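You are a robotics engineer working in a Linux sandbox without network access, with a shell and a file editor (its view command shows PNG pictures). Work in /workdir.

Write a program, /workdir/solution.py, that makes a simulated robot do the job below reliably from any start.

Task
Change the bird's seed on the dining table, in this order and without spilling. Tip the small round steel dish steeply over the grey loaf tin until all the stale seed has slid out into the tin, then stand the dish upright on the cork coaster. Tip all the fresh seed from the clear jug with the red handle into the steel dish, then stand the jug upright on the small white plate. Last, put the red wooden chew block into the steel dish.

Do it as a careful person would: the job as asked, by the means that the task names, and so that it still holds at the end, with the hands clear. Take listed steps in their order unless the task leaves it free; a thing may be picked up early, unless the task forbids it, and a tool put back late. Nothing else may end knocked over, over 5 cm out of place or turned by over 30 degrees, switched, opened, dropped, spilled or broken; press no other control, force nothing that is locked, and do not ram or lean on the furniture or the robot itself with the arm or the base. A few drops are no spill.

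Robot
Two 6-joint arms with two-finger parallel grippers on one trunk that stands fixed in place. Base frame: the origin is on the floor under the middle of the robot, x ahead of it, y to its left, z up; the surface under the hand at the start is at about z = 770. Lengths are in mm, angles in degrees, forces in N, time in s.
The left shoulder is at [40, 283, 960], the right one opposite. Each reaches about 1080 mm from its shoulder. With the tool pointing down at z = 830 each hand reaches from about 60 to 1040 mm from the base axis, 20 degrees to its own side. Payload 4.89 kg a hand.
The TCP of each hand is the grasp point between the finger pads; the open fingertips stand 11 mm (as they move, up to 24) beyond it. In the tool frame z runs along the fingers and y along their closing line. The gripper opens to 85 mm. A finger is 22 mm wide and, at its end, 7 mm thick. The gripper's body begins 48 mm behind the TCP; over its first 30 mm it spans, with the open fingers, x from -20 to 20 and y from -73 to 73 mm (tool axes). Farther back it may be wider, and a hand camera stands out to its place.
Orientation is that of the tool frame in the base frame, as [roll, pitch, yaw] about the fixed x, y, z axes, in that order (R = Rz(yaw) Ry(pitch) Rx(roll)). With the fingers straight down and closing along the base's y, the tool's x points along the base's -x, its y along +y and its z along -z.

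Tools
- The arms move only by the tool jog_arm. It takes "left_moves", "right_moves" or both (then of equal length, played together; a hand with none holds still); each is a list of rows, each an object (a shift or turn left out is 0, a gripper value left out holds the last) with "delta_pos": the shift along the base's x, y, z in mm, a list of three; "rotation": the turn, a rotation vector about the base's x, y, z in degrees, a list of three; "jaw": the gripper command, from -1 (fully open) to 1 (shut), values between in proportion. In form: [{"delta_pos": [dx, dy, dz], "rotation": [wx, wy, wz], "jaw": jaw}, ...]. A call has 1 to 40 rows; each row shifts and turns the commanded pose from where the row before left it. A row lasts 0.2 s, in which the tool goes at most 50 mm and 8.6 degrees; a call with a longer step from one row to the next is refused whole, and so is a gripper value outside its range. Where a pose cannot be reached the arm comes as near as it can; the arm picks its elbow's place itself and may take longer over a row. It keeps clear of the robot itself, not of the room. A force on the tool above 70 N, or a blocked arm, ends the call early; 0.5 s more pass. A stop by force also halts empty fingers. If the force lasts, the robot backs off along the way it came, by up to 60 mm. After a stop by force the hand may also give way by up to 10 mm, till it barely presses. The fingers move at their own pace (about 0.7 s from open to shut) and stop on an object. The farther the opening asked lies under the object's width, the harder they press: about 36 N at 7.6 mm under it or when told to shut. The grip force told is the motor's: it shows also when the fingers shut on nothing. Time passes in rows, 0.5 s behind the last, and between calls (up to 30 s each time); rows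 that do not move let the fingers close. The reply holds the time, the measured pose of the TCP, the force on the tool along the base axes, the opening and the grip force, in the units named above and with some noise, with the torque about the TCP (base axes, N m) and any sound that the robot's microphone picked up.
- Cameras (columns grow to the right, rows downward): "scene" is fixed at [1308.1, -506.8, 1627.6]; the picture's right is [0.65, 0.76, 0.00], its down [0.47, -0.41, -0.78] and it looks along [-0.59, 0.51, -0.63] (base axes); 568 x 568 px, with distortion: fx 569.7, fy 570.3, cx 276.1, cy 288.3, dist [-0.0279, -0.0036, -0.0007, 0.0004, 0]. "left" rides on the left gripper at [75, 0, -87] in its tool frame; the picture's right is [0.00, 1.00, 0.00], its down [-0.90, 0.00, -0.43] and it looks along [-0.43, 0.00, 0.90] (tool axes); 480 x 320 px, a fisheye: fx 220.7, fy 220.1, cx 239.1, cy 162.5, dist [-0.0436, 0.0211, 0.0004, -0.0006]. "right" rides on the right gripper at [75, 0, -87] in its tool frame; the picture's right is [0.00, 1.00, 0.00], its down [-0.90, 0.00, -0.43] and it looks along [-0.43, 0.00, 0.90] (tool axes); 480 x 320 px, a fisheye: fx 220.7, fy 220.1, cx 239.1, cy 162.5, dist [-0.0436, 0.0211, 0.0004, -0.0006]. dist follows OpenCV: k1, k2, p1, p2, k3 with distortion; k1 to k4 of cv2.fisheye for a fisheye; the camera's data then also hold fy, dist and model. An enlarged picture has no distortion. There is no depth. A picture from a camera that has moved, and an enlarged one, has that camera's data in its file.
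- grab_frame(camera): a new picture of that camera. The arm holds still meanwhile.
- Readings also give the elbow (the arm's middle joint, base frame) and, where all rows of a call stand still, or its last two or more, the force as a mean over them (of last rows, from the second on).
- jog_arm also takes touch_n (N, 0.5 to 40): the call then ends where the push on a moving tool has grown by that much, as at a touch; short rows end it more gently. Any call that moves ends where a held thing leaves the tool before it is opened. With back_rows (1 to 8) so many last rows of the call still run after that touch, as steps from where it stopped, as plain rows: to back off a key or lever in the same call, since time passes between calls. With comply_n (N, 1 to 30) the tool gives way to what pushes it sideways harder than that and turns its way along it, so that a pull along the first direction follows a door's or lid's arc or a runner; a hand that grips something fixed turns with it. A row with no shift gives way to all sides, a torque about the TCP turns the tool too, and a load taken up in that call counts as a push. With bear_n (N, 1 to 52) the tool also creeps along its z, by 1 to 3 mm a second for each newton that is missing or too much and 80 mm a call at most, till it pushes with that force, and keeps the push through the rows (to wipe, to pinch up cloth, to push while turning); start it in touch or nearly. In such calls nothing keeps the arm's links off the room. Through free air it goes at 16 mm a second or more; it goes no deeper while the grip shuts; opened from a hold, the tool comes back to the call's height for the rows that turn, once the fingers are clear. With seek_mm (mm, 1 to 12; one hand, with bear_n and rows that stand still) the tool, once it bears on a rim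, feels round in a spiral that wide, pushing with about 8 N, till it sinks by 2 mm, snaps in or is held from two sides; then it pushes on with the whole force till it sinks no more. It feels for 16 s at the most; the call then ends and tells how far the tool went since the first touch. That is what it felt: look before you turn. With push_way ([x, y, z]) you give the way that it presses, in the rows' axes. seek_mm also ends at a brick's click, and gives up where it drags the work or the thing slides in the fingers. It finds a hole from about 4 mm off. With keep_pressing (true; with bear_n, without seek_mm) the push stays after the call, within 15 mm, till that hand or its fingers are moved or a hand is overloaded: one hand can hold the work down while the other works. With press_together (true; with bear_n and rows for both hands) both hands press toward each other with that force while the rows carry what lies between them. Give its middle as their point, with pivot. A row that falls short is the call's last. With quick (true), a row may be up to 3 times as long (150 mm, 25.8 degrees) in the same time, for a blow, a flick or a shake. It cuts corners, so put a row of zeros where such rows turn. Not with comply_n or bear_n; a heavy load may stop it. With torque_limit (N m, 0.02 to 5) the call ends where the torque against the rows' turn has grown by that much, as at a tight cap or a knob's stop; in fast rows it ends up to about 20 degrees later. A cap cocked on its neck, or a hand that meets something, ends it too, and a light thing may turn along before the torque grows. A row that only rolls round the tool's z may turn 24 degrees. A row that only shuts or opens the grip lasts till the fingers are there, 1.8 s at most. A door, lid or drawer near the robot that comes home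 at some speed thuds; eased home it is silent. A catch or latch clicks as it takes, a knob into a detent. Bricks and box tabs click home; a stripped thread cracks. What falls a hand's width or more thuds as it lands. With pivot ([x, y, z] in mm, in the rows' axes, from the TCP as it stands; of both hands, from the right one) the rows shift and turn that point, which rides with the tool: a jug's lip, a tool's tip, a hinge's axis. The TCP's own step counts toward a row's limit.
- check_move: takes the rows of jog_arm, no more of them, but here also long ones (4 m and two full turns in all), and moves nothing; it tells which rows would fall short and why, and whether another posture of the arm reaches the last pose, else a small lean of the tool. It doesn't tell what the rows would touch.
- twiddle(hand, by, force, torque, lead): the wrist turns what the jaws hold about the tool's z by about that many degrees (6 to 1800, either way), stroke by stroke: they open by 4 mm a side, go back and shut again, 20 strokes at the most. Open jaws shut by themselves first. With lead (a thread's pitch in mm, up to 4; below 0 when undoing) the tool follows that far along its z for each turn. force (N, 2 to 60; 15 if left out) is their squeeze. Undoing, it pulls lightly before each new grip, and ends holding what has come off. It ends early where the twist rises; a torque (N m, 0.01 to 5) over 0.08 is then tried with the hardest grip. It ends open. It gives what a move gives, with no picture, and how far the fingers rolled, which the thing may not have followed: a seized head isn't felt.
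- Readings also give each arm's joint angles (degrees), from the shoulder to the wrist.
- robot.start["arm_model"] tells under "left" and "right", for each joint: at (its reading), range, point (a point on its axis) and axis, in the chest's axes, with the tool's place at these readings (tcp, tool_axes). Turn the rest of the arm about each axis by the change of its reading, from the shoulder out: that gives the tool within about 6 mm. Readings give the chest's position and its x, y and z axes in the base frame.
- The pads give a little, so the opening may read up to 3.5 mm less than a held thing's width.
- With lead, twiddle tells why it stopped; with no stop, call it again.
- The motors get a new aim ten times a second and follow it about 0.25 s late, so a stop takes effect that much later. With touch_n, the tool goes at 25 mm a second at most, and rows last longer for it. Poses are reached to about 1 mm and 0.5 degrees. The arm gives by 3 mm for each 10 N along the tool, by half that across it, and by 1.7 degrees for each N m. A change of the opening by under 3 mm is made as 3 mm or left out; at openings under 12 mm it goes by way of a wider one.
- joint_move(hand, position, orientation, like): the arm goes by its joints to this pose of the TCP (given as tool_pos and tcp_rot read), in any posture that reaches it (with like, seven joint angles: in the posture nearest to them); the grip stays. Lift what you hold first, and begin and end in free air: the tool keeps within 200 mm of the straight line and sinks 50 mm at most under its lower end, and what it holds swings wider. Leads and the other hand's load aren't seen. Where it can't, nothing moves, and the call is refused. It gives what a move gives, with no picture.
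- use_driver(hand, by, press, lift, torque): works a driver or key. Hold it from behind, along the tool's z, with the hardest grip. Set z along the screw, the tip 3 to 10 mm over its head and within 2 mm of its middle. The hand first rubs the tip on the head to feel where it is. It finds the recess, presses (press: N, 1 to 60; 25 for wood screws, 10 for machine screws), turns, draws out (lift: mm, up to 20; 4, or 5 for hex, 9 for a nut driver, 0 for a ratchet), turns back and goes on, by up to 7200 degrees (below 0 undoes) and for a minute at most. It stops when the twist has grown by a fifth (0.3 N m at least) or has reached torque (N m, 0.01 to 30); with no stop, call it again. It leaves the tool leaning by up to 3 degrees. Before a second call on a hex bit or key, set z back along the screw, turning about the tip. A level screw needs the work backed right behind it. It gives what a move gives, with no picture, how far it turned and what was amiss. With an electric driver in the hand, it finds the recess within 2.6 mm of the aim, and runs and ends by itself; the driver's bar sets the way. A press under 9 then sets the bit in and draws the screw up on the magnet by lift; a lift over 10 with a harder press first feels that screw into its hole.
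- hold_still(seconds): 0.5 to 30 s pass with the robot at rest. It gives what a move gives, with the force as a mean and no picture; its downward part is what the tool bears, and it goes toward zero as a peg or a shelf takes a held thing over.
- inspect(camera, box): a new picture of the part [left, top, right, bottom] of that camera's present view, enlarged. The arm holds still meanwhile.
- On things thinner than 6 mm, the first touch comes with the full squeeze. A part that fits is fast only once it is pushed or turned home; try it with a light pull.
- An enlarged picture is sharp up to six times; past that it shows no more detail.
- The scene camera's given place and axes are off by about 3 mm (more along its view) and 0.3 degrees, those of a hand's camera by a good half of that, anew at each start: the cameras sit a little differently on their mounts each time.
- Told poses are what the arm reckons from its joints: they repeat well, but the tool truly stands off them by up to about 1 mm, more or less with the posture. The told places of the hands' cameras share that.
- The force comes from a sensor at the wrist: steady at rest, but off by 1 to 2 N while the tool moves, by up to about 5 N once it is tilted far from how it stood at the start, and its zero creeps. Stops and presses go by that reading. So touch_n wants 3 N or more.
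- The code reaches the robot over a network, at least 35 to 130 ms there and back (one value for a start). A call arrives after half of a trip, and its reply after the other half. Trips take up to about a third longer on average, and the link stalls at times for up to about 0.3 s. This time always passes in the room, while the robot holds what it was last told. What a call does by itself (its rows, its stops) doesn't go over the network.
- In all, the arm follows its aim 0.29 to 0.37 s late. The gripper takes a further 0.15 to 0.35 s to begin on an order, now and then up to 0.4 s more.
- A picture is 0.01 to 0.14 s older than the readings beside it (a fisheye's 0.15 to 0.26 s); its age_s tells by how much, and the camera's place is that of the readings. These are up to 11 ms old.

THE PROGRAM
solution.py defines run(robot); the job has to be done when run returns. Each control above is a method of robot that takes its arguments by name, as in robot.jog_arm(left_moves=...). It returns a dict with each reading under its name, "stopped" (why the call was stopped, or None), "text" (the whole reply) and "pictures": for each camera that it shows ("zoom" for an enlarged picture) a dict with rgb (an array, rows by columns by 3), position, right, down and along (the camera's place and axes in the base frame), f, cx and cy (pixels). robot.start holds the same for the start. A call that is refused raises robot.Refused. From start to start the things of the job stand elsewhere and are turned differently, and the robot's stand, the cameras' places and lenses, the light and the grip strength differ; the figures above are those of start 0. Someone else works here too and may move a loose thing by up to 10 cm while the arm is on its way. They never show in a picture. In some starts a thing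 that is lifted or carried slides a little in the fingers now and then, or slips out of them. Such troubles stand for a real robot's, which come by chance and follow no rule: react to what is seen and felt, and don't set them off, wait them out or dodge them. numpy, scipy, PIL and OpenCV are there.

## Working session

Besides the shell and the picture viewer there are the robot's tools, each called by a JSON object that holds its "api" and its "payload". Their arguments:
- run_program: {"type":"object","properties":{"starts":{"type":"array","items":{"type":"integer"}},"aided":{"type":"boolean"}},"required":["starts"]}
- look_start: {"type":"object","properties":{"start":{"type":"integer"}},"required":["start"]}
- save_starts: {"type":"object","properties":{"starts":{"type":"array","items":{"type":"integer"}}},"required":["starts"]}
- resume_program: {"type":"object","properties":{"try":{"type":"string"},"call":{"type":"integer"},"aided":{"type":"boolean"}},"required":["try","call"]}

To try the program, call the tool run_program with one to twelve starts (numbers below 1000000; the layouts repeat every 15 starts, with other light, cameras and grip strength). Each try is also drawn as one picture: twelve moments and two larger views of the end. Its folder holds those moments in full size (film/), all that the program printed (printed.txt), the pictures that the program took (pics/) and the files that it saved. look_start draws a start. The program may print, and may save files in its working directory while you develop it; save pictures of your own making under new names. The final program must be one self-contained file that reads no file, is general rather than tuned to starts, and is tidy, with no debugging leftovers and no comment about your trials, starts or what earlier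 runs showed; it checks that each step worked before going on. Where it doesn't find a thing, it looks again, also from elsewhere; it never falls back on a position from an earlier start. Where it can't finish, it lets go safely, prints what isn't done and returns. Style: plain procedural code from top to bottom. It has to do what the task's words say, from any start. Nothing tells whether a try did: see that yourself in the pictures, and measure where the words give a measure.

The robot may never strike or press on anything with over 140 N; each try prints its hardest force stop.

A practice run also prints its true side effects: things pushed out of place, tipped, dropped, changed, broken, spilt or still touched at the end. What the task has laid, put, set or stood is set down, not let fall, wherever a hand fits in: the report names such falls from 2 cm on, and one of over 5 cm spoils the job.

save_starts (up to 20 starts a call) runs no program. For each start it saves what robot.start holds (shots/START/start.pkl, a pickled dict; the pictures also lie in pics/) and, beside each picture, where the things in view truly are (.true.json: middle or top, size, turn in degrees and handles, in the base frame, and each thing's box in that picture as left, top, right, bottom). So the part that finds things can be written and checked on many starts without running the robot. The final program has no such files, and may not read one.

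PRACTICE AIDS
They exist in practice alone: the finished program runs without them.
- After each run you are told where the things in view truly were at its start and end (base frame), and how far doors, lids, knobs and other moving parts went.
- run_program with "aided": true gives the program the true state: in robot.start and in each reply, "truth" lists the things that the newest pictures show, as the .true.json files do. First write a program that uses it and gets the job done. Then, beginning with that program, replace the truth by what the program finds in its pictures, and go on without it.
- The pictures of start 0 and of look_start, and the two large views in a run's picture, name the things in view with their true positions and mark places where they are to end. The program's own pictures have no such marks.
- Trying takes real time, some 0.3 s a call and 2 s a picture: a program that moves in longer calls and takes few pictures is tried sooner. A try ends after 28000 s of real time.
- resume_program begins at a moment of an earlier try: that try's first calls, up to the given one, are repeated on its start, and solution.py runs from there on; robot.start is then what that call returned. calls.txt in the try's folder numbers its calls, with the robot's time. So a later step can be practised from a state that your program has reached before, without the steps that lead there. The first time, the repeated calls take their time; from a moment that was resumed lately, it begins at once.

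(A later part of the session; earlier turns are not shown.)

```bash
cd /workdir && sed -n 1,420p solution.py
```

```text
"""Change the bird's seed: empty the dish into the tin, refill it from the jug, add the chew block.

Lengths are in mm and angles in degrees. A pose is a 4 x 4 matrix in the base frame. A thing's
pose has its origin in the middle of its foot; the jug's x axis points at its handle.
"""
import itertools

import cv2
import numpy as np
from scipy import ndimage
from scipy.spatial import ConvexHull
from scipy.spatial.transform import Rotation

TABLE = 770.0
UP = np.array([0.0, 0.0, 1.0])
SIDE = {"left": 1, "right": -1}
BALL = np.array([way / np.linalg.norm(way) for way in itertools.product((-1, 0, 1), repeat=3) if any(way)])

# Seen from above, a thing is a rectangle (half sides "core") grown by "radius".
# "rim" is the radius and the height of the edge that shows best in a picture.
SHAPES = {
    "plate": dict(core=(0, 0), radius=92, height=22, rim=(92, 19), colour="white", symmetry=0),
    "coaster": dict(core=(0, 0), radius=48, height=7, rim=(48, 4.5), colour="cork", symmetry=0),
    "jug": dict(core=(0, 0), radius=44, height=120, rim=(43.3, 119), foot=37.5, colour="red", symmetry=360),
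    "tin": dict(core=(105, 50), radius=10, height=65, rim=(9, 63), colour="grey", symmetry=180),
    "dish": dict(core=(0, 0), radius=44, height=50, rim=(45.5, 51), foot=36, colour="steel", symmetry=0),
    "red block": dict(core=(12, 12), radius=3, height=30, rim=(2.5, 29), colour="red", symmetry=90),
    "blue block": dict(core=(12, 12), radius=3, height=30, rim=(2.5, 29), colour="blue", symmetry=90),
}
SEARCHED = ((150, -650), (1250, 1050))
# The evidence, summed over the pictures, that it takes to call a thing found.
FOUND = 0.25
# Finger openings to come and to let go with, and the widths that tell of a good new hold.
FINGERS = {
    "dish": dict(come=36, go=36, widths=(5, 16)),
    "jug": dict(come=40, go=40, widths=(5, 16)),
    "red block": dict(come=56, go=40, widths=(24, 36)),
}
HANDLE = np.array([[45, 0, 109.5], [57, 0, 109.5], [69, 0, 109], [77, 0, 101], [77.5, 0, 86],
                   [76.5, 0, 71], [75.5, 0, 56], [74.5, 0, 41], [73, 0, 28], [63, 0, 23.5],
                   [52, 0, 23.5], [41, 0, 23.5]])
# What each thing ends on, how high above that thing's foot, and how far from its middle at most.
SEATS = {"dish": ("coaster", 7, 14), "jug": ("plate", 6, 22), "red block": ("dish", 12, 30)}

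# Tilts of a pour: nothing runs out before "start", everything has run out by "end".
POURS = {
    "dish": dict(into="tin", start=50, runs=80, end=130, before_middle=12, over_rim=10),
    "jug": dict(into="dish", start=62, runs=90, end=127, before_middle=14, over_rim=6),
}
HOVER = 70
LIFT = 30
AWKWARD = 3.0
REGRIP = 0.5
ATTEMPTS = 16
SETBACKS = 5


class Trouble(Exception):
    """A step did not work out."""


# ---------------------------------------------------------------- geometry

def heading(angle):
    a = np.radians(angle)
    return np.stack([np.cos(a), np.sin(a), np.zeros_like(a)], -1)


def bearing(vector):
    return np.degrees(np.arctan2(vector[..., 1], vector[..., 0]))


def wrap(angle):
    return (angle + 180) % 360 - 180


def distance(a, b, axes=3):
    return np.linalg.norm(a[:axes, 3] - b[:axes, 3])


def turn(vector):
    vector = np.asarray(vector, float)
    flat = Rotation.from_rotvec(vector.reshape(-1, 3), degrees=True).as_matrix()
    return flat.reshape(vector.shape + (3,))


def turn_between(a, b):
    return Rotation.from_matrix(b[:3, :3] @ a[:3, :3].T).as_rotvec(degrees=True)


def pose(position, rotation):
    position = np.asarray(position, float)
    out = np.zeros(np.broadcast_shapes(position.shape[:-1], rotation.shape[:-2]) + (4, 4))
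    out[..., :3, :3], out[..., :3, 3], out[..., 3, 3] = rotation, position, 1
    return out


def standing(position, yaw=0.0):
    return pose(position, turn(np.multiply.outer(yaw, UP)))


def shifted(poses, shift):
    return pose(poses[..., :3, 3] + shift, poses[..., :3, :3])


def placed(poses, points):
    return points @ np.swapaxes(poses[..., :3, :3], -1, -2) + poses[..., None, :3, 3]


def ring(radius, height, count):
    return radius * heading(np.arange(count) * 360.0 / count) + height * UP


def tilt_of(thing_pose):
    return np.degrees(np.arccos(np.clip(thing_pose[2, 2], -1, 1)))


def leaning_tool(azimuth, lean):
    """Tool axes for fingers that lean from straight down toward a heading, camera underneath."""
    down = np.diag([-1.0, 1.0, -1.0])
    return turn(azimuth * UP) @ turn([0, -lean, 0]) @ down


# ---------------------------------------------------------------- what the arm can do

def arm_posture(hand, tools):
    """Joint angles, spare reach and the centres of spheres round the arm, for tool poses."""
    side = SIDE[hand]
    base = np.array([60.0, 420.0 * side, 960.0])
    x, z = tools[..., :3, 0], tools[..., :3, 2]
    wrist = tools[..., :3, 3] - 242 * z
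    away = np.maximum(np.linalg.norm((wrist - base)[..., :2], axis=-1), 135)
    swing = bearing(wrist - base) + side * np.degrees(np.arcsin(134 / away))
    ahead, outward = heading(swing), side * heading(swing + 90)
    cos_bend = np.clip(-(z * outward).sum(-1), -0.9999, 0.9999)
    link = side * np.cross(z, outward) / np.sqrt(1 - cos_bend ** 2)[..., None]
    knee = wrist - 100 * link
    u, v = ((knee - base) * ahead).sum(-1), (knee - base)[..., 2]
    span = np.hypot(u, v)
    fold = np.arccos(np.clip((span ** 2 - 425 ** 2 - 392 ** 2) / (2 * 425 * 392), -1, 1))
    dip = np.arctan2(u, v) - np.arctan2(392 * np.sin(fold), 425 + 392 * np.cos(fold))
    pitch = dip + fold - np.arctan2(-link[..., 2], (link * ahead).sum(-1))
    roll = side * np.arctan2((np.cross(link, x) * z).sum(-1), -(link * x).sum(-1))
    joints = np.degrees(np.stack([dip, fold, pitch, np.arccos(cos_bend), roll], -1))
    elbow = base + 425 * (np.sin(dip)[..., None] * ahead + np.cos(dip)[..., None] * UP)
    forearm_end = knee + 127 * outward
    spheres = [base + (elbow - base) * part - 137 * outward for part in (0.6, 1)]
    spheres += [elbow + (forearm_end - elbow) * part for part in (0, 0.25, 0.5, 0.75, 1)]
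    spheres += [knee + 150 * outward, knee + 60 * outward, knee - 15 * outward, knee - 15 * link,
                wrist + 15 * link, wrist - 15 * z]
    radii = np.array([55.0, 62, 65, 48, 45, 45, 46, 46, 46, 46, 46, 46, 46])
    return joints, 817 - span, np.stack(spheres, -2), radii


def hand_spheres(opening):
    """Rows of x, y, z and radius in the tool frame: fingers, knuckles, camera, body."""
    finger, knuckle = opening / 2 + 2, 34 + opening / 4
    tip = 24 - 13 * (opening / 85) ** 2
    rows = [[x, s * finger, tip - back, 6] for s in (-1, 1) for x in (-6, 6) for back in (5, 22)]
    rows += [[0, s * y, z, r] for s in (-1, 1)
             for y, z, r in ((finger + 12, -26, 16), (knuckle, -52, 19), (knuckle - 4, -75, 20))]
    rows += [[76, 0, -90, 24], [50, 0, -104, 16], [-40, 0, -112, 26]]
    rows += [[0, 0, z, r] for z, r in ((-80, 34), (-115, 42), (-155, 42), (-195, 44))]
    return np.array(rows, float)


def load_spheres(name, grip):
    """Spheres on a held thing, in the tool frame; grip is the tool's pose in the thing's frame."""
    shape = SHAPES[name]
    if "foot" not in shape:
        points, radii = np.array([[0.0, 0.0, 15.0]]), [21]
    else:
        levels = np.linspace(0, 1, 2 + shape["height"] // 60)
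        points = np.vstack([ring(shape["foot"] + t * (shape["radius"] - shape["foot"]),
                                 t * shape["height"], 12) for t in levels])
        radii = [1] * len(points)
        if name == "jug":
            points, radii = np.vstack([points, HANDLE[::2]]), radii + [8] * len(HANDLE[::2])
    return np.column_stack([placed(np.linalg.inv(grip), points), radii])


def room_model(things, without=()):
    """Obstacles as upright rounded boxes, and the outline of the area taken to be free of chairs."""
    boxes = [(0, 0, 0, 3000, 3000, 0, TABLE), (60, 0, 0, 130, 530, 0, 820)]
    outline = [ring(90, 0, 8) + (60, 420 * side, 0) for side in (-1, 1)]
    for name, where in things.items():
        shape, yaw = SHAPES[name], bearing(where[:3, 0])
        outline.append(ring(shape["radius"] + shape["core"][0], 0, 8) + where[:3, 3])
        if name in without:
            continue
        boxes.append((*where[:2, 3], yaw, *shape["core"], shape["radius"], where[2, 3] + shape["height"]))
        if name == "jug":
            boxes.append((*(where[:3, 3] + 62 * heading(yaw))[:2], yaw, 15, 0, 7, where[2, 3] + 116))
    return dict(boxes=boxes, outline=ConvexHull(np.vstack(outline)[:, :2]).equations)


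def clearance(points, boxes):
    """Distance from each point to the nearest obstacle."""
    px, py, pz = np.moveaxis(points, -1, 0).astype(np.float32, order="C")
    squared = np.inf
    for x, y, yaw, a, b, radius, top in np.float32(boxes):
        c, s, dx, dy = np.cos(np.radians(yaw)), np.sin(np.radians(yaw)), px - x, py - y
        along, across = np.maximum(abs(c * dx + s * dy) - a, 0), np.maximum(abs(c * dy - s * dx) - b, 0)
        beside = np.maximum(np.sqrt(along ** 2 + across ** 2) - radius, 0)
        squared = np.minimum(squared, beside ** 2 + np.maximum(pz - top, 0) ** 2)
    return np.sqrt(squared)


def least_gap(centres, radii, others, other_radii):
    """The narrowest gap between two sets of spheres along each path."""
    squared = sum((centres[..., :, None, i] - others[..., None, :, i]) ** 2 for i in range(3))
    return (np.sqrt(squared.min(-3)) - radii[:, None] - other_radii).min((-1, -2))


def worry(value, limit, ample):
    """0 where a value is ample, rising to 1 at its limit, and infinite past that."""
    part = np.maximum((ample - value) / (ample - limit), 0)
    return np.where(part > 1, np.inf, part ** 2)


def path_cost(hand, paths, room, opening, load=None, load_gap=(8, 30)):
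    """How near each path (an array of tool poses) comes to the arm's limits and to the room."""
    joints, reach, arm, radii = arm_posture(hand, paths)
    dip, fold, pitch, bend, roll = np.moveaxis(joints, -1, 0)
    cost = (2 * worry(reach.min(-1), 6, 60) + worry(abs(bend - 90).max(-1), 76, 45)
            + worry(abs(roll).max(-1), 168, 140) + worry(fold.max(-1), 158, 140)
            + worry(pitch.max(-1), 262, 230) + worry(pitch.min(-1), -55, -20)
            + worry(dip.min(-1), -46, -34))
    cost[abs(np.diff(joints, axis=-2)).max((-1, -2), initial=0) > 100] = np.inf
    ok = np.isfinite(cost)
    if not ok.any():
        return cost
    paths, arm = paths[ok], arm[ok]
    body = hand_spheres(opening)
    centres = placed(paths, body[:, :3])
    extra = worry((clearance(arm, room["boxes"]) - radii).min((-1, -2)), 10, 50)
    extra += worry((clearance(centres, room["boxes"]) - body[:, 3]).min((-1, -2)), 3, 25)
    if load is not None:
        gaps = clearance(placed(paths, load[:, :3]), room["boxes"]) - load[:, 3]
        extra += worry(gaps.min((-1, -2)), *load_gap)
    extra += worry(least_gap(centres[..., 8:-2, :], body[8:-2, 3], arm[..., 2:8, :], radii[2:8]), 25, 60)
    parts, sizes = np.concatenate([arm, centres], -2), np.concatenate([radii, body[:, 3]])
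    resting = arm_posture(hand, lookouts(hand)[0])[2][:3] * (1, -1, 1)
    extra += worry(least_gap(parts, sizes, resting, radii[:3]), 20, 70)
    shoulders = [(60, 420 * side, 0, 0, 0, 205, 1040) for side in (-1, 1)]
    extra += worry((clearance(parts[..., 6:, :], shoulders) - sizes[6:]).min((-1, -2)), 0, 30)
    outside = (parts[..., :2] @ room["outline"][:, :2].T + room["outline"][:, 2]).max(-1) + sizes
    extra += 1.5 * worry(np.where(parts[..., 2] - sizes < 1120, outside, 0).max((-1, -2)), 260, 20)
    cost[ok] += extra
    return cost


def best_route(hand, start, goal, room, opening, load=None):
    """Cost and poses of a way up, over and down, as low as what stands in between allows."""
    change = goal[:3, :3] @ start[:3, :3].T
    _, _, qz, qw = Rotation.from_matrix(change).as_quat()
    twist = wrap(2 * np.degrees(np.arctan2(qz, qw)))
    swing = Rotation.from_matrix(turn(-twist * UP) @ change).as_rotvec(degrees=True)
    t = np.linspace(0, 1, 21)[:, None]
    line = start[:3, 3] + t * (goal[:3, 3] - start[:3, 3])
    inward = heading(bearing(np.array([60, 420 * SIDE[hand], 0]) - line[10]))
    climb = goal[2, 3] - start[2, 3]
    paces = [t] if load is None else [t, t ** 3 if climb > 0 else 1 - (1 - t) ** 3]
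    routes, effort = [], []
    for yaw, pace in itertools.product((twist, twist - np.copysign(360, twist)), paces):
        rotations = turn(t * yaw * UP) @ turn(pace * swing) @ start[:3, :3]
        for rise, bow in itertools.product((0, 30, 70, 130, 220), (0, 70, -70, 150, -150, -260)):
            way = line + bow * np.sin(np.pi * t) * inward
            way[:, 2] = np.maximum(start[2, 3] + pace[:, 0] * climb, line[:, 2].min() + rise)
            routes.append(pose(way, rotations))
            aside = abs(bow) * (1 if load is None else 3)
            effort.append((abs(yaw) + rise + aside + 2 * (way[:, 2].mean() - line[:, 2].min())) / 600)
    costs = path_cost(hand, np.array(routes)[:, 1:], room, opening, load) + effort
    return costs.min(), np.concatenate([start[None], routes[costs.argmin()], goal[None]])


def lowered(hand, route, room, load):
    """The route of a held thing, sunk toward the table wherever nothing stands in the way."""
    drops = np.arange(0, 220, 10.0)
    tried = shifted(route[:, None], -np.outer(drops, UP)).reshape(-1, 1, 4, 4)
    costs = path_cost(hand, tried, room, 10, load, (24, 30)).reshape(len(route), -1)
    harmless = np.logical_and.accumulate(costs < np.minimum.accumulate(costs, axis=1) + 0.1, axis=1)[:, 1:]
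    harmless[[0, -1]] = False
    heights = ndimage.maximum_filter1d(route[:, 2, 3] - drops[harmless.sum(1)], 3)
    heights = np.minimum(np.maximum.accumulate(heights), np.maximum.accumulate(heights[::-1])[::-1])
    return shifted(route, np.outer(np.minimum(heights - route[:, 2, 3], 0), UP))


def lookouts(hand):
    """Poses high over the table for the hand's camera; the first, far back, is where the hand rests."""
    side = SIDE[hand]
    return [pose([x, y * side, z], leaning_tool(azimuth * side, lean)) for x, y, z, azimuth, lean
            in ((330, 480, 1260, -45, 40), (480, 260, 1220, 0, 10), (700, 260, 1150, 30, 15))]


def rim_pinch(name, where, side, lean, depth):
    """Tool pose in a vessel's frame: one finger inside the wall, leaning along the rim."""
    shape = SHAPES[name]
    taper = np.arctan2(shape["radius"] - shape["foot"], shape["height"])
    wall = np.cos(taper) * UP + np.sin(taper) * heading(where)
    along = side * heading(where + 90)
    sin, cos = np.sin(np.radians(lean)), np.cos(np.radians(lean))
    z, x = sin * along - cos * wall, -sin * wall - cos * along
    middle = (shape["radius"] - 4) * heading(where) + shape["height"] * UP
    tcp = middle - (depth - 24 * cos - 11 * sin) * wall - 4 * along
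    return pose(tcp, np.column_stack([x, np.cross(z, x), z]))


def grips_for(name):
    """Tool poses in a thing's frame, each with a cost for how little it is to be trusted."""
    if name == "red block":
        return [(pose([0, 0, 29], leaning_tool(0, lean)), 0) for lean in (0, 20, 35)]
    if name == "dish":
        return [(rim_pinch(name, 0, side, lean, 31), 0) for side in (-1, 1) for lean in (35, 45, 52)]
    by_handle = [(pose([76, 0, 100], leaning_tool(180, lean)), 0) for lean in (30, 45, 60, 70)]
    from_above = [(pose([70, 0, 106], leaning_tool(azimuth, 0)), 0.3) for azimuth in (0, 180)]
    by_rim = [(rim_pinch(name, where, side, 35, 36), 3) for where in (90, 180, 270) for side in (-1, 1)]
    return by_handle + from_above + by_rim


def tipped(name, things, tilt, lip_angle, direction, slide, lift):
    """Pose of a vessel tilted toward a heading, with its lip just over what it is poured into.

    slide moves the lip along the target; lift raises it toward the end, to make room for the arm.
    """
    shape, pour = SHAPES[name], POURS[name]
    target = things[pour["into"]]
    tilt, lip_angle, direction, slide, lift = np.broadcast_arrays(tilt, lip_angle, direction, slide, lift)
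    rotation = (turn(heading(direction + 90) * tilt[..., None])
                @ turn(np.multiply.outer(direction - lip_angle, UP)))
    lip = shape["radius"] * heading(lip_angle) + shape["height"] * UP
    rise = (SHAPES[pour["into"]]["height"] + pour["over_rim"]
            + 50 * np.maximum(np.cos(np.radians(tilt - 5)), 0)
            + lift * np.clip((tilt - 100) / (pour["end"] - 100), 0, 1))
    spot = (target[:3, 3] + slide[..., None] * target[:3, 0] + rise[..., None] * UP
            - pour["before_middle"] * heading(direction))
    return pose(spot - np.einsum("...ij,...j->...i", rotation, lip), rotation)


def pour_options(hand, name, grip, things, begun=None):
    """Feasible pours as (cost, first tool pose, settings for tipped), the best first.

    Given the settings of a pour that has begun, only those close to them are tried.
    """
    pour = POURS[name]
    held_at = bearing(grip[:3, 3])
    lips = [lip for lip in held_at + np.arange(90, 271, 15) if name == "dish" or abs(wrap(lip)) >= 75]
    directions = range(0, 360, 12)
    slides, lifts = ((0, -45, 45), (0, 30, 60)) if pour["into"] == "tin" else ((0,), (0,))
    if begun is not None:
        (lips, directions), slides = begun[:2, None] + np.arange(-12, 13, 4), begun[2:3]
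    settings = np.array(list(itertools.product(lips, directions, slides, lifts)), float)
    lip, _, slide, lift = settings.T
    paths = tipped(name, things, np.linspace(pour["start"], pour["end"], 5), *settings.T[..., None]) @ grip
    costs = path_cost(hand, paths, room_model(things, [name]), 10, load_spheres(name, grip), (2, 4))
    costs += abs(slide) / 300 + lift / 100 + worry(abs(wrap(lip - held_at)), 60, 120)
    if begun is not None:
        costs += abs(settings - begun)[:, :2].sum(1) / 30
    return [(costs[i], paths[i, 0], settings[i]) for i in np.argsort(costs)[:8] if np.isfinite(costs[i])]


def access_cost(hand, name, grip, things, places):
    """Cost of coming straight down to a grip on a thing that stands at each of these poses."""
    tools = places @ grip
    paths = np.stack([shifted(tools, HOVER * UP), tools], 1)
    without = [name, "dish"] if name == "red block" and places[0, 2, 3] > TABLE + 10 else [name]
    return path_cost(hand, paths, room_model(things, without), FINGERS[name]["come"])


def place_options(hand, name, grip, things, places):
    """Feasible ways to set a held thing down, as (cost, tool pose above, the thing's pose)."""
    costs = access_cost(hand, name, grip, things, places)
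    return [(costs[i], shifted(places[i] @ grip, HOVER * UP), places[i])
            for i in np.argsort(costs)[:8] if np.isfinite(costs[i])]


def final_places(name, things):
    seat, rise, _ = SEATS[name]
    return standing(things[seat][:3, 3] + rise * UP, np.arange(0, 360, 12.0))


def with_route(hand, name, grip, things, start, options):
    """The option that is cheapest together with the way to it: (cost, route, option)."""
    room = room_model(things, [name])
    best = (np.inf, None, None)
    for option in options:
        if option[0] < best[0]:
            cost, route = best_route(hand, start, option[1], room, 10, load_spheres(name, grip))
            if cost + option[0] < best[0]:
                best = (cost + option[0], route, option)
    return best


def like_poses(name, where):
    """The poses in which a thing fills the same space."""
    return where @ standing([0, 0, 0], np.arange(0.0, 360, SHAPES[name]["symmetry"] or 15))


def grip_plans(name, things, places, pour):
    """Each hand and grip that can do the pour (if any) and the setting down, with their options."""
    plans = []
    for hand, (grip, doubt) in itertools.product(SIDE, grips_for(name)):
        stages = [place_options(hand, name, grip, things, places)]
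        if pour and stages[0]:
            stages.insert(0, pour_options(hand, name, grip, things))
        if all(stages):
            plans.append((doubt, hand, grip, stages))
    return plans


def best_pick(name, things, plans):
    """The cheapest of the plans from where the thing stands: (cost, hand, grip, the thing's pose)."""
    poses, ranked = like_poses(name, things[name]), []
    for doubt, hand, grip, stages in plans:
        later = sum(options[0][0] for options in stages)
        for cost, where in zip(doubt + access_cost(hand, name, grip, things, poses), poses):
            ranked.append((cost + later, cost, hand, grip, stages, where))
    best = (np.inf, None, None, None)
    for least, cost, hand, grip, stages, where in sorted(ranked, key=lambda entry: entry[0])[:20]:
        if least + 0.6 >= best[0]:
```

```bash
cd /workdir && export OMP_NUM_THREADS=1 OPENBLAS_NUM_THREADS=1 && ls runs/021_start121/pics | grep png | head -70 | tr '\n' ' ' && python3 - <<'E'
from PIL import Image, ImageDraw
import glob,os
fs=sorted(glob.glob('runs/021_start121/pics/*.png'))
sel=[f for f in fs if 55<=int(os.path.basename(f)[:3])<=180 and ('zoom' in f or 'left' in f or 'right' in f)]
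print(len(sel))
sel=sel[:30]
W=300;H=240
m=Image.new('RGB',(W*6,H*5))
for i,f in enumerate(sel):
    im=Image.open(f).convert('RGB'); im.thumbnail((W,H))
    ImageDraw.Draw(im).text((3,3),os.path.basename(f),fill=(255,0,255))
    m.paste(im,((i%6)*W,(i//6)*H))
m.save('pics/m121.png')
E
```

```text
000_left.png 000_right.png 000_scene.png 005_scene.png 006_left.png 007_right.png 012_zoom.png 013_left.png 014_zoom.png 018_zoom.png 019_left.png 020_zoom.png 023_zoom.png 025_left.png 026_zoom.png 033_zoom.png 034_left.png 035_zoom.png 040_zoom.png 041_left.png 042_zoom.png 047_zoom.png 048_left.png 049_zoom.png 063_zoom.png 064_left.png 065_zoom.png 070_zoom.png 071_left.png 072_zoom.png 081_zoom.png 082_left.png 083_zoom.png 085_left.png 089_scene.png 090_left.png 091_right.png 096_zoom.png 097_left.png 098_zoom.png 101_zoom.png 102_left.png 103_zoom.png 107_zoom.png 108_left.png 109_zoom.png 115_zoom.png 116_left.png 118_zoom.png 123_zoom.png 124_left.png 125_zoom.png 133_zoom.png 134_left.png 135_zoom.png 138_scene.png 139_left.png 140_right.png 145_zoom.png 146_left.png 147_zoom.png 150_zoom.png 151_left.png 152_zoom.png 156_zoom.png 157_left.png 158_zoom.png 164_zoom.png 165_left.png 166_zoom.png 50
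```

```bash
cd /workdir && sed -n 420,1117p solution.py
```

```text
        if least + 0.6 >= best[0]:
            break
        cost += best_route(hand, lookouts(hand)[0], shifted(where @ grip, HOVER * UP), room_model(things),
                           FINGERS[name]["come"])[0]
        start = shifted(where @ grip, LIFT * UP)
        for options in stages:
            more, _, option = with_route(hand, name, grip, things, start, options)
            cost += more
            if option is None:
                break
            start = option[1]
        if cost < best[0]:
            best = (cost, hand, grip, where)
    return best


def free_places(name, things):
    """Poses on the table, between the things that stand on it and well clear of them."""
    middles = np.array([where[:2, 3] for where in things.values()])
    hull = ConvexHull(middles).equations
    grid = np.array(list(itertools.product(*map(np.arange, middles.min(0), middles.max(0), (60, 60)))))
    spots = np.vstack([things[name][:2, 3], grid[(grid @ hull[:, :2].T + hull[:, 2]).max(1) < 0]])
    places = np.concatenate([standing([*spot, TABLE], np.arange(0, 360, 30.0)) for spot in spots])
    outline = ring(SHAPES[name]["radius"], 0, 12)
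    if name == "jug":
        outline = np.vstack([outline, [84, 0, 0]])
    gaps = clearance(placed(places, outline), room_model(things, [name])["boxes"][1:])
    return places[gaps.min(1) > 30]


def plan_carry(name, things, pour):
    """How to take a thing on: (hand, grip, the thing's pose, whether to pour, a stop or None).

    Where one grip serves badly for all of it, the thing makes a stop on the table for a new grip.
    """
    finals = final_places(name, things)
    least, *best = *best_pick(name, things, grip_plans(name, things, finals, pour)), pour, None
    for now, later in sorted({(False, pour), (pour, False)}):
        if least < AWKWARD:
            break
        stops, here = free_places(name, things), like_poses(name, things[name])
        firsts, seconds = grip_plans(name, things, stops, now), grip_plans(name, things, finals, later)
        if not firsts or not seconds:
            continue
        there = np.min([doubt + access_cost(hand, name, grip, things, stops)
                        + access_cost(hand, name, grip, things, here).min() + now * stages[0][0][0]
                        for doubt, hand, grip, stages in firsts], 0)
        onward = np.min([doubt + access_cost(hand, name, grip, things, stops)
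                         + sum(options[0][0] for options in stages)
                         for doubt, hand, grip, stages in seconds], 0)
        for stop in stops[np.argsort(there + onward)[:5]]:
            plans = [(doubt, hand, grip, stages[:-1] + [place_options(hand, name, grip, things, stop[None])])
                     for doubt, hand, grip, stages in firsts]
            cost, *pick = best_pick(name, things, [plan for plan in plans if plan[3][-1]])
            cost += REGRIP + best_pick(name, {**things, name: stop}, seconds)[0]
            if cost < least:
                least, best = cost, [*pick, now, stop]
    if not np.isfinite(least):
        raise Trouble(f"neither hand can do what is needed with the {name}")
    return best

# ---------------------------------------------------------------- moving

def tool_pose(job, hand):
    reading = job["reading"]
    rotation = Rotation.from_euler("xyz", reading[hand + "_tcp_rot"], degrees=True).as_matrix()
    return pose(reading[hand + "_tool_pos"], rotation)


def jaw_for(opening):
    return float(np.clip(1 - 2 * opening / 85, -1, 1))


def rows_through(poses, step, step_turn):
    """Rows for jog_arm that pass along the poses at an even pace, easing in and out."""
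    shifts = np.diff(poses[:, :3, 3], axis=0)
    turns = np.array([turn_between(a, b) for a, b in zip(poses, poses[1:])])
    lengths = np.maximum(np.linalg.norm(shifts, axis=1) / step, np.linalg.norm(turns, axis=1) / step_turn)
    marks = np.concatenate([[0], np.cumsum(lengths + 1e-6)])
    count = int(np.ceil(marks[-1] + 0.01))
    pace = np.ones(count) if count < 3 else np.concatenate([[0.5], np.ones(count - 1), [0.5]])
    rows, last = [], poses[0]
    for mark in np.cumsum(pace) / pace.sum() * marks[-1]:
        i = min(np.searchsorted(marks, mark), len(poses) - 1) - 1
        part = (mark - marks[i]) / (marks[i + 1] - marks[i])
        here = pose(poses[i, :3, 3] + part * shifts[i], turn(part * turns[i]) @ poses[i, :3, :3])
        rows.append({"delta_pos": (here[:3, 3] - last[:3, 3]).tolist(),
                     "rotation": turn_between(last, here).tolist()})
        last = here
    return rows


def move(job, hand, poses, step=40, step_turn=8, opening=None, touch=None):
    """Go through the poses. Returns True if a touch that was asked for ended the move."""
    poses = np.concatenate([tool_pose(job, hand)[None], np.reshape(poses, (-1, 4, 4))])
    rows = rows_through(poses, step, step_turn)
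    if opening is not None:
        rows[0]["jaw"] = jaw_for(opening)
    extra = {} if touch is None else {"touch_n": touch}
    for first in range(0, len(rows), 40):
        job["reading"] = job["robot"].jog_arm(**{hand + "_moves": rows[first:first + 40]}, **extra)
        stopped = job["reading"]["stopped"]
        if stopped and touch is not None and "as was asked" in stopped:
            return True
        if stopped:
            raise Trouble(stopped)
    for settle in (True, False):
        now = tool_pose(job, hand)
        if (np.linalg.norm(now[:3, 3] - poses[-1, :3, 3]) < 4
                and np.linalg.norm(turn_between(now, poses[-1])) < 2):
            return False
        if settle:
            wait(job, 0.5)
    raise Trouble(f"the {hand} hand fell short of its aim")


def wait(job, seconds):
    job["reading"] = job["robot"].hold_still(seconds=seconds)


def set_fingers(job, hand, opening):
    job["reading"] = job["robot"].jog_arm(**{hand + "_moves": [{"jaw": jaw_for(opening)}]})


def travel(job, hand, goal, opening):
    """Take the empty hand to a pose by a way that is clear of everything seen."""
    start, room = tool_pose(job, hand), room_model(job["things"])
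    if distance(start, goal) < 3:
        return
    for detour in [[]] + [[view] for view in lookouts(hand)[1:]]:
        legs = [best_route(hand, a, b, room, opening) for a, b in zip([start, *detour], [*detour, goal])]
        if all(np.isfinite(cost) for cost, _ in legs):
            move(job, hand, np.concatenate([route for _, route in legs]), opening=opening)
            return
    raise Trouble(f"no clear way for the {hand} hand")

# ---------------------------------------------------------------- pictures

def project(camera, points):
    """Pixel columns and rows of points in the base frame."""
    axes = np.column_stack([camera["right"], camera["down"], camera["along"]])
    x, y, z = np.moveaxis(((points - camera["position"]) @ axes).astype(np.float32), -1, 0)
    k = [float(value) for value in camera.get("dist", (0, 0))]
    if camera.get("model") == "fisheye":
        off = np.hypot(x, y) + 1e-6
        angle = np.arctan2(off, z)
        scale = angle * (1 + np.polyval(k[::-1] + [0], angle ** 2)) / off
    else:
        z = np.maximum(z, 1)
        off = np.minimum((x * x + y * y) / (z * z), 1)
        scale = (1 + k[0] * off + k[1] * off ** 2) / z
    return (camera["f"] * scale * x + camera["cx"], camera.get("fy", camera["f"]) * scale * y + camera["cy"])


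def covered(picture, solids):
    """The picture, with what lies behind these convex solids (arrays of points) marked as hidden."""
    clear = picture["clear"].copy()
    for points in solids:
        if ((points - picture["position"]) @ picture["along"]).min() > 1:
            pixels = np.clip(np.column_stack(project(picture, points)), -9999, 9999).astype(np.int32)
            cv2.fillConvexPoly(clear, cv2.convexHull(pixels), 0)
    return {**picture, "clear": clear}


def solids_of(name, where):
    """The opaque parts of a thing; of the clear jug, these are its handle and the seed."""
    if name == "jug":
        solids = [np.vstack([ring(36, height, 12) for height in (0, 30)])]
        solids += [np.vstack([a + 7 * BALL, b + 7 * BALL]) for a, b in zip(HANDLE, HANDLE[1:])]
    else:
        shape, top = SHAPES[name], outline_of(name, 24)[0]
        narrower = shape.get("foot", shape["radius"]) / shape["radius"]
        solids = [np.vstack([top, top * (narrower, narrower, 0)])]
    return [placed(where, points) for points in solids]


def robot_solids(job):
    solids = []
    for hand in SIDE:
        tool, body = tool_pose(job, hand), hand_spheres(job["reading"][hand + "_grip_width"])
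        _, _, arm, radii = arm_posture(hand, tool)
        spheres = zip([*arm, *placed(tool, body[:, :3])], [*radii, *body[:, 3]])
        solids += [centre + radius * BALL for centre, radius in spheres]
    return solids


def prepared(job, picture):
    clear = np.ones(picture["rgb"].shape[:2], np.float32)
    if picture.get("model") == "fisheye":
        rows, columns = np.indices(clear.shape)
        clear[np.hypot(columns - picture["cx"], rows - picture["cy"]) > 0.48 * clear.shape[1]] = 0
    return covered({**picture, "clear": clear, "maps": {}}, robot_solids(job))


def look(job, spot=None, span=0, cameras=("scene", "left", "right")):
    """New pictures; with a spot, from the cameras that see it or a held thing, enlarged round it."""
    wait(job, 0.5)
    robot, pictures = job["robot"], []
    for camera in cameras:
        first, half = robot.start["pictures"][camera], np.inf
        holds = job["held"] and job["held"][0] == camera
        if spot is not None and not holds:
            back = job["first"][camera] @ np.linalg.inv(tool_pose(job, camera)) if camera in SIDE else np.eye(4)
            then = placed(back, spot[None])[0]
            size, middle = np.array(first["rgb"].shape[1::-1]), np.array(project(first, then))
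            if (middle < 0).any() or (middle > size).any():
                continue
            half = round(span * first["f"] / np.linalg.norm(then - first["position"]))
        if half < 0.36 * min(first["rgb"].shape[:2]):
            column, row = (int(value) for value in np.clip(middle, half, size - half))
            reply = robot.inspect(camera=camera, box=[column - half, row - half, column + half, row + half])
            pictures.append(prepared(job, reply["pictures"]["zoom"]))
        else:
            pictures.append(prepared(job, robot.grab_frame(camera=camera)["pictures"][camera]))
    return pictures


def ramp(values, zero, one):
    return np.clip((values - zero) / (one - zero), 0, 1)


def colour_map(picture, colour):
    """How well each pixel has one of the things' colours, from 0 to 1."""
    r, g, b = cv2.split(cv2.GaussianBlur(picture["rgb"].astype(np.float32), (0, 0), 0.7) + 4)
    warm, cool = np.log(r / g), np.log(b / g)
    cork = ramp(np.hypot(warm - 0.37, cool + 0.46), 0.3, 0.18) * ramp(r, 70, 110)
    return {"red": ramp(warm + np.minimum(cool, 0), 0.3, 0.55),
            "blue": ramp(cool - warm, 0.3, 0.5),
            "white": ramp(np.hypot(warm - 0.05, cool + 0.05), 0.3, 0.2) * ramp(g, 90, 130),
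            "grey": ramp(np.hypot(warm, cool), 0.3, 0.1),
            "cork": cork, "steel": 1 - cork}[colour]


def edge_map(picture, blur):
    """Cosine and sine of twice the direction of the edges, each weakened where the edge is faint."""
    image = cv2.GaussianBlur(picture["rgb"].astype(np.float32), (0, 0), 0.7 + blur / 8)
    dx, dy = cv2.Sobel(image, -1, 1, 0) / 8, cv2.Sobel(image, -1, 0, 1) / 8
    xx, yy, xy = (cv2.GaussianBlur(part.mean(-1), (0, 0), blur) for part in (dx * dx, dy * dy, dx * dy))
    strongest = cv2.dilate(xx + yy, np.ones((int(5 * blur) // 2 * 2 + 1,) * 2))
    return np.dstack([xx - yy, 2 * xy]) / (np.sqrt((xx + yy) * strongest) + 6.25 / blur)[..., None]


def sample(image, pixels):
    return cv2.remap(image, *(part.astype(np.float32) for part in pixels), cv2.INTER_LINEAR)


# ---------------------------------------------------------------- finding things

def outline_of(name, count):
    """Evenly spaced points round a thing's top edge, and as many a little farther along it."""
    shape = SHAPES[name]
    around = ring(1, 0, 360) @ turn(0.5 * UP)
    dense = np.sign(around) * (*shape["core"], 0) + shape["rim"][0] * around + shape["rim"][1] * UP
    dense = np.vstack([dense, dense[:1]])
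    along = np.concatenate([[0], np.cumsum(np.linalg.norm(np.diff(dense, axis=0), axis=1))])
    marks = (np.arange(count) + 0.5) / count * along[-1]
    return [np.column_stack([np.interp(marks + on, along, part) for part in dense.T]) for on in (0, 0.5)]


def edges_of(name, eyes, count):
    """Like outline_of, with a vessel's sides and foot as seen from each of these places."""
    shape = SHAPES[name]
    edges = [np.broadcast_to(points, (len(eyes), count, 3)) for points in outline_of(name, count)]
    if "foot" not in shape:
        return edges
    flare = (shape["radius"] - shape["foot"]) / shape["height"]
    span = np.arccos(np.clip((shape["foot"] + flare * eyes[:, 2]) / np.hypot(*eyes[:, :2].T), -1, 0.95))
    steps = np.linspace(0.15, 0.85, count // 6)
    across = np.concatenate([-np.ones_like(steps), np.ones_like(steps), 2 * steps - 1])
    level = np.concatenate([steps, steps, 0 * steps]) * shape["height"]
    for i, on in enumerate((0, 0.5)):
        angle = bearing(eyes)[:, None] + np.degrees(span)[:, None] * across + on * (level == 0)
        z = (level + on * (level > 0))[:, None]
        edges[i] = np.concatenate([edges[i], (shape["foot"] + flare * z) * heading(angle) + z * UP], 1)
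    return edges


def spots_of(name):
    """Points that lie within a thing and show its colour."""
    if name == "jug":
        return HANDLE[1:-1]
    if "block" in name:
        return np.array(list(itertools.product((-9, 9), (-9, 9), (8, 24))), float)
    return outline_of(name, 8)[0] * (0.8, 0.8, 0.9)


def likeness(picture, name, poses, tolerance):
    """Above 0 where a picture speaks for a thing's pose, below where against it, 0 where it is hidden."""
    colour, eye, maps = SHAPES[name]["colour"], picture["position"], picture["maps"]
    pixels = tolerance * picture["f"] / np.median(np.linalg.norm(poses[:, :3, 3] - eye, axis=1))
    blur = 2 ** np.round(np.log2(np.clip(pixels / 2, 1, 16)))
    if blur not in maps:
        maps[blur] = edge_map(picture, blur)
    if (colour, blur) not in maps:
        maps[colour, blur] = cv2.GaussianBlur(colour_map(picture, colour), (0, 0), blur * 0.6)
    eyes = np.einsum("nji,nj->ni", poses[:, :3, :3], eye - poses[:, :3, 3])
    here, onward = (project(picture, points @ poses[:, :3, :3].transpose(0, 2, 1) + poses[:, None, :3, 3])
                    for points in edges_of(name, eyes, 24 if tolerance > 10 else 72))
    du, dv = np.subtract(onward, here)
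    cos, sin = np.moveaxis(sample(maps[blur], here), -1, 0)
    agree = (cos * (dv * dv - du * du) - sin * 2 * du * dv) / (du * du + dv * dv + 1e-12)
    seen = sample(picture["clear"], here)
    fit = (agree * seen).sum(1) / (seen.sum(1) + 1e-3)
< truncated lines 304-364 >
...    return spots
    held = [job["held"][1]] if job["held"] else []
    others = room_model(things, ["dish", "coaster", "red block", "blue block", *held])
    return spots[clearance(spots, others["boxes"][1:]) > SHAPES[name]["radius"] / 2]


def find(job, name, pictures, low, high):
    """Search a rectangle of the table for a thing, note its pose, and tell whether it was found."""
    pictures, spots = unhidden(job, name, pictures), free_spots(job, name, low, high)
    yaws = np.arange(0.0, SHAPES[name]["symmetry"] or 1, 30 if "block" in name else 10)
    scores = np.array([sum(likeness(picture, name, standing(spots, yaw), 12) for picture in pictures)
                       for yaw in yaws])
    fits, last = [], job["things"].get(name)
    for _ in range(3):
        yaw, spot = np.unravel_index(scores.argmax(), scores.shape)
        fits.append(refine(pictures, name, standing(spots[spot], yaws[yaw])))
        scores[:, np.linalg.norm(spots - spots[spot], axis=1) < 30] = -np.inf
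    if last is not None:
        score, where, error = refine(pictures, name, last)
        fits.append((score + 0.15 * (distance(where, last) < 15), where, error))
    score, where, error = max(fits, key=lambda fit: fit[0])
    if score < FOUND:
        return False
    if last is None or error < job["errors"][name] + 0.5 or distance(where, last, 2) > 3 * error:
        job["things"][name], job["errors"][name] = where, error
    return True


def find_again(job, name, pictures):
    """Like find, within the distance that someone may have moved the thing."""
    if not pictures or name not in job["things"]:
        return False
    last = job["things"][name][:2, 3]
    return find(job, name, pictures, last - 132, last + 133)


def look_at(job, name, where):
    shape = SHAPES[name]
    return look(job, where[:3, 3] + shape["height"] / 2 * UP, 120 + shape["radius"] + shape["core"][0])


def locate(job, name, pictures=None):
    """The pose of a thing after a new look at where it was."""
    if not find_again(job, name, pictures or look_at(job, name, job["things"][name])):
        raise Trouble(f"the {name} is not to be seen where it was")
    return job["things"][name]


def survey(job):
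    """Find every thing, looking from other places while one that the job needs is missing."""
    missing = list(SHAPES)
    for views in zip(*map(lookouts, SIDE)):
        for hand, view in zip(SIDE, views):
            travel(job, hand, view, 85)
        pictures = look(job)
        for name in missing.copy():
            found = find_again(job, name, pictures)
            if not found and name in job["things"]:
                found = find_again(job, name, look_at(job, name, job["things"][name]))
            if found or find(job, name, pictures, *SEARCHED):
                missing.remove(name)
        needed = [name for name in missing if name != "blue block"]
        if not needed:
            break
    for hand in SIDE:
        travel(job, hand, lookouts(hand)[0], 85)
    if needed:
        raise Trouble(f"cannot find the {' and the '.join(needed)}")


def grip_as_seen(job, pictures):
    """The grip, changed if the pictures show the held vessel to have slid or turned between the pads.

    A change is a shift and a turn in the tool's frame; each round draws about the best of the last.
    """
    hand, name, grip = job["held"]

    def changed(changes):
        return grip @ np.linalg.inv(pose(changes[..., :3], turn(changes[..., 3:])))

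    def evidence(changes, step):
        poses = tool_pose(job, hand) @ np.linalg.inv(changed(changes))
        return sum(offset_likeness(picture, name, poses, np.zeros(3), step)[0].max(0) for picture in pictures)

    draw = np.random.default_rng(0).multivariate_normal
    change, spread = np.zeros(6), np.diag(np.square([4, 1, 8, 5, 16, 5]))
    for step in (5, 4, 3, 3, 2.5, 2, 2):
        changes = draw(change, spread, 400) * (1, 0, 1, 1, 1, 1)
        best = changes[np.argsort(0.003 * np.linalg.norm(changes, axis=1) - evidence(changes, step))[:16]]
        change, spread = best.mean(0), np.cov(best.T) + np.eye(6)
    before, after = evidence(np.array([np.zeros(6), change]), 2.5)
    return changed(change) if after > before + 0.2 else grip


def seed_left(job, hand, name):
    """Whether the hand's camera shows the floor of a vessel speckled with yellowish grains."""
    picture, = look(job, cameras=[hand])
    where, (x, y) = job["things"][name], np.mgrid[-32:33, -32:33]
    floor = np.dstack([x, y, np.full(x.shape, 6)])
    patch = sample(picture["rgb"], project(picture, placed(where, floor)))
    _, green, blue = cv2.split(cv2.GaussianBlur(np.log(patch + 10.0), (0, 0), 2))
    xx, yy, xy = (cv2.Sobel(green, -1, *order) for order in ((2, 0), (0, 2), (1, 1)))
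    grains = (xx * yy - xy * xy > 0.03 ** 2) & (green - blue > 0.17) & (np.hypot(x, y) < 22)
    if name == "dish":
        sight = placed(np.linalg.inv(where), picture["position"][None]) - floor
        at_rim = floor + sight * (SHAPES[name]["height"] - 6) / sight[..., 2:]
        grains &= np.linalg.norm(at_rim[..., :2], axis=-1) < 34
    return grains.sum() > 50

# ---------------------------------------------------------------- handling

def view_poses(job, hand, hover, opening):
    """Over the hover pose, and then leaning less so that the camera looks down, as the arm allows."""
    lean = np.degrees(np.arccos(np.clip(-hover[2, 2], -1, 1)))
    for less, rise in itertools.product((lean - 15, lean - 25, lean - 35, lean - 45), (40, 10)):
        high = shifted(hover, rise * UP)
        view = high @ pose([0, 0, 0], turn([0, max(less, 0), 0]))
        if path_cost(hand, np.array([[view, high]]), room_model(job["things"]), opening)[0] < 2:
            return high, view
    return hover, hover


def still_there(job, name, where):
    """The pose of a thing as seen now, unless it has been moved away."""
    seen = min(like_poses(name, locate(job, name)), key=lambda like: abs(turn_between(like, where)[2]))
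    if distance(seen, where) > 20 or abs(turn_between(seen, where)[2]) > 15:
        raise Trouble(f"the {name} is no longer where it was")
    return seen


def let_go(job):
    hand, name, _ = job["held"]
    set_fingers(job, hand, FINGERS[name]["go"])
    job["held"] = None


def feel_hold(job):
    """Raise if the fingers have shut on nothing."""
    hand, name, _ = job["held"]
    wait(job, 0.5)
    if job["reading"][hand + "_grip_width"] < 1:
        job["held"] = None
        raise Trouble(f"the {name} has slipped out of the fingers")


def check_carry(job, target=None):
    """Note any slide of the held thing, and tell whether its target has stayed in its place."""
    feel_hold(job)
    hand, name, grip = job["held"]
    before = job["things"][target] if target else tool_pose(job, hand) @ np.linalg.inv(grip)
    pictures = look_at(job, target or name, before)
    if name in POURS:
        job["held"] = (hand, name, grip_as_seen(job, pictures))
    return not target or distance(locate(job, target, pictures), before) < 15


def pick_up(job, hand, name, grip, where):
    opening = FINGERS[name]["come"]
    high, view = view_poses(job, hand, shifted(where @ grip, HOVER * UP), opening)
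    travel(job, hand, high, opening)
    move(job, hand, view)
    where = still_there(job, name, where)
    move(job, hand, [high, shifted(where @ grip, 40 * UP)], step=20)
    where = still_there(job, name, where)
    if move(job, hand, [shifted(where @ grip, 36 * UP), where @ grip], touch=5):
        raise Trouble(f"the fingers met something on the way down to the {name}")
    still_there(job, name, where)
    set_fingers(job, hand, 0)
    job["held"], job["errors"][name] = (hand, name, grip), np.inf
    wait(job, 0.5)
    least, most = FINGERS[name]["widths"]
    if not least <= job["reading"][hand + "_grip_width"] <= most:
        let_go(job)
        raise Trouble(f"the fingers did not get a proper hold of the {name}")
    move(job, hand, shifted(where @ grip, LIFT * UP), step=8)


def carry_to(job, target, options_for):
    """Carry the held thing to the best of the options, made anew if it slides or the target is moved."""
    check_carry(job)
    for _ in range(4):
        hand, name, grip = job["held"]
        options = options_for(hand, name, grip, job["things"])
        _, route, option = with_route(hand, name, grip, job["things"], tool_pose(job, hand), options)
        if option is None:
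            raise Trouble(f"no clear way to carry the {name}")
        route = lowered(hand, route, room_model(job["things"], [name]), load_spheres(name, grip))
        move(job, hand, route, step=20, step_turn=5)
        stayed, now = check_carry(job, target), job["held"][2]
        if stayed and np.hypot(distance(grip, now), np.linalg.norm(turn_between(grip, now))) < 8:
            return option
    raise Trouble(f"the {name} keeps sliding, or its target keeps moving")


def fitted_pour(job, things, settings):
    """The grip as last seen, and the settings of the pour, changed as far as that grip needs it."""
    hand, name, grip = job["held"]
    options = pour_options(hand, name, grip, things, settings)
    if not options:
        raise Trouble(f"there is no room to tip the {name} over")
    return grip, options[0][2]


def pour_out(job):
    """Tip the held vessel slowly over its target, shake out the last of the seed, and tip it back."""
    hand, name, _ = job["held"]
    pour = POURS[name]
    settings = carry_to(job, pour["into"], pour_options)[2]

    def tipping(first, last):
        return tipped(name, things, np.linspace(first, last, 9), *settings) @ grip

    things = dict(job["things"])
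    grip, settings = fitted_pour(job, things, settings)
    try:
        move(job, hand, tipping(pour["start"], pour["runs"]), step=6, step_turn=2.5)
        if not check_carry(job, pour["into"]):
            raise Trouble(f"the {pour['into']} has been moved")
        grip, settings = fitted_pour(job, things, settings)
        move(job, hand, tipping(pour["runs"], pour["end"]), step=6, step_turn=1)
        steepest, sway = tool_pose(job, hand), 4 * heading(settings[1])
        wait(job, 0.5)
        move(job, hand, [shifted(steepest, side * sway) for side in (1, -1) * 4 + (0,)], step=8)
        wait(job, 1)
        feel_hold(job)
        job["seed"][name] = "tipped out"
    finally:
        tilt = tilt_of(tool_pose(job, hand) @ np.linalg.inv(grip))
        move(job, hand, tipping(tilt, pour["start"]), step=20, step_turn=4)


def set_down(job, stops=None):
    """Stand the held thing on its seat, or at one of the given poses on the table, and look at it."""
    hand, name, _ = job["held"]
    seat = SEATS[name][0] if stops is None else None

    def options_for(hand, name, grip, things):
        """Upright, or leaning a little where a swing in the fingers leaves the hand no room."""
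        places = final_places(name, things) if seat else stops
        for lean in (0, 4, -4, 8, -8):
            options = place_options(hand, name, grip, things, places @ pose([0, 0, 0], turn(lean * grip[:3, 1])))
            if options:
                break
        return options

    place = carry_to(job, seat, options_for)[2]
    if seat:
        place = pose(final_places(name, job["things"])[0, :3, 3], place[:3, :3])
    tool = place @ job["held"][2]
    move(job, hand, [shifted(tool, HOVER * UP), shifted(tool, 30 * UP)], step=12)
    touched = move(job, hand, shifted(tool, -20 * UP), step=3, touch=4)
    if not touched or distance(tool_pose(job, hand), tool) > 16:
        move(job, hand, shifted(tool, HOVER * UP), step=12)
        raise Trouble(f"the {name} did not come to stand where it should")
    let_go(job)
    job["things"][name] = standing(place[:3, 3], bearing(place[:3, 0]))
    hover = shifted(tool_pose(job, hand), HOVER * UP)
    move(job, hand, hover, step=10)
    move(job, hand, view_poses(job, hand, hover, FINGERS[name]["go"]), step=20)
    locate(job, name)


def clear_hands(job):
    """Put down whatever is held, then take both hands up and out of the way."""
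    if job["held"]:
        try:
            set_down(job, free_places(job["held"][1], job["things"]))
        except Trouble as trouble:
            print("trouble:", trouble)
    if job["held"]:
        here = tool_pose(job, job["held"][0])
        move(job, job["held"][0], shifted(here, (TABLE - here[2, 3]) * UP), step=5, touch=4)
        let_go(job)
    for hand in SIDE:
        here = tool_pose(job, hand)
        lifts = [shifted(here, rise * UP) for rise in (HOVER, 45, 20)]
        lifts = [lift for lift in lifts if arm_posture(hand, lift)[1] > 8]
        if lifts and here[2, 3] < TABLE + 120:
            move(job, hand, lifts[0], step=15)
        travel(job, hand, lookouts(hand)[0], 85)


# ---------------------------------------------------------------- the job

def open_steps(job):
    """What is still to do, in order, as (thing, whether it must be poured out first, words)."""
    steps, things = [], job["things"]
    for name, (seat, _, slack) in SEATS.items():
        pour = job["seed"].get(name) == "in"
        if pour:
            steps.append((name, True, f"tip the {name} out into the {POURS[name]['into']}"))
        if pour or name not in things or seat not in things or distance(things[name], things[seat], 2) > slack:
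            steps.append((name, False, f"put the {name} {'into' if seat == 'dish' else 'on'} the {seat}"))
    return steps


def do_step(job, name, pour):
    """Take a thing on toward its seat; a vessel that still shows seed is due for one more pour."""
    hand, grip, where, pour, stop = plan_carry(name, job["things"], pour)
    pick_up(job, hand, name, grip, where)
    if pour:
        pour_out(job)
    set_down(job, None if stop is None else stop[None])
    if job["seed"].get(name) == "tipped out":
        left = seed_left(job, hand, name)
        if left:
            print(f"seed seems to be left in the {name}")
        job["seed"][name] = "in" if left and name not in job["looked into"] else "out"
        job["looked into"].add(name)


def run(robot):
    job = {"robot": robot, "reading": robot.start, "things": {}, "errors": {}, "held": None,
           "seed": dict.fromkeys(POURS, "in"), "looked into": set()}
    job["first"] = {hand: tool_pose(job, hand) for hand in SIDE}
    setbacks = 0
    for attempt in itertools.count():
        give_up = attempt >= ATTEMPTS or setbacks >= SETBACKS
        try:
            clear_hands(job)
            survey(job)
            if not open_steps(job):
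                print("done")
                return
            if not give_up:
                name, pour, words = open_steps(job)[0]
                print("next:", words)
                do_step(job, name, pour)
                setbacks = 0
        except (Trouble, robot.Refused) as trouble:
            print("trouble:", trouble)
            setbacks += 1
        if give_up:
            break
    print("not done:", "; ".join(words for _, _, words in open_steps(job)) or "the last look at the table")
```

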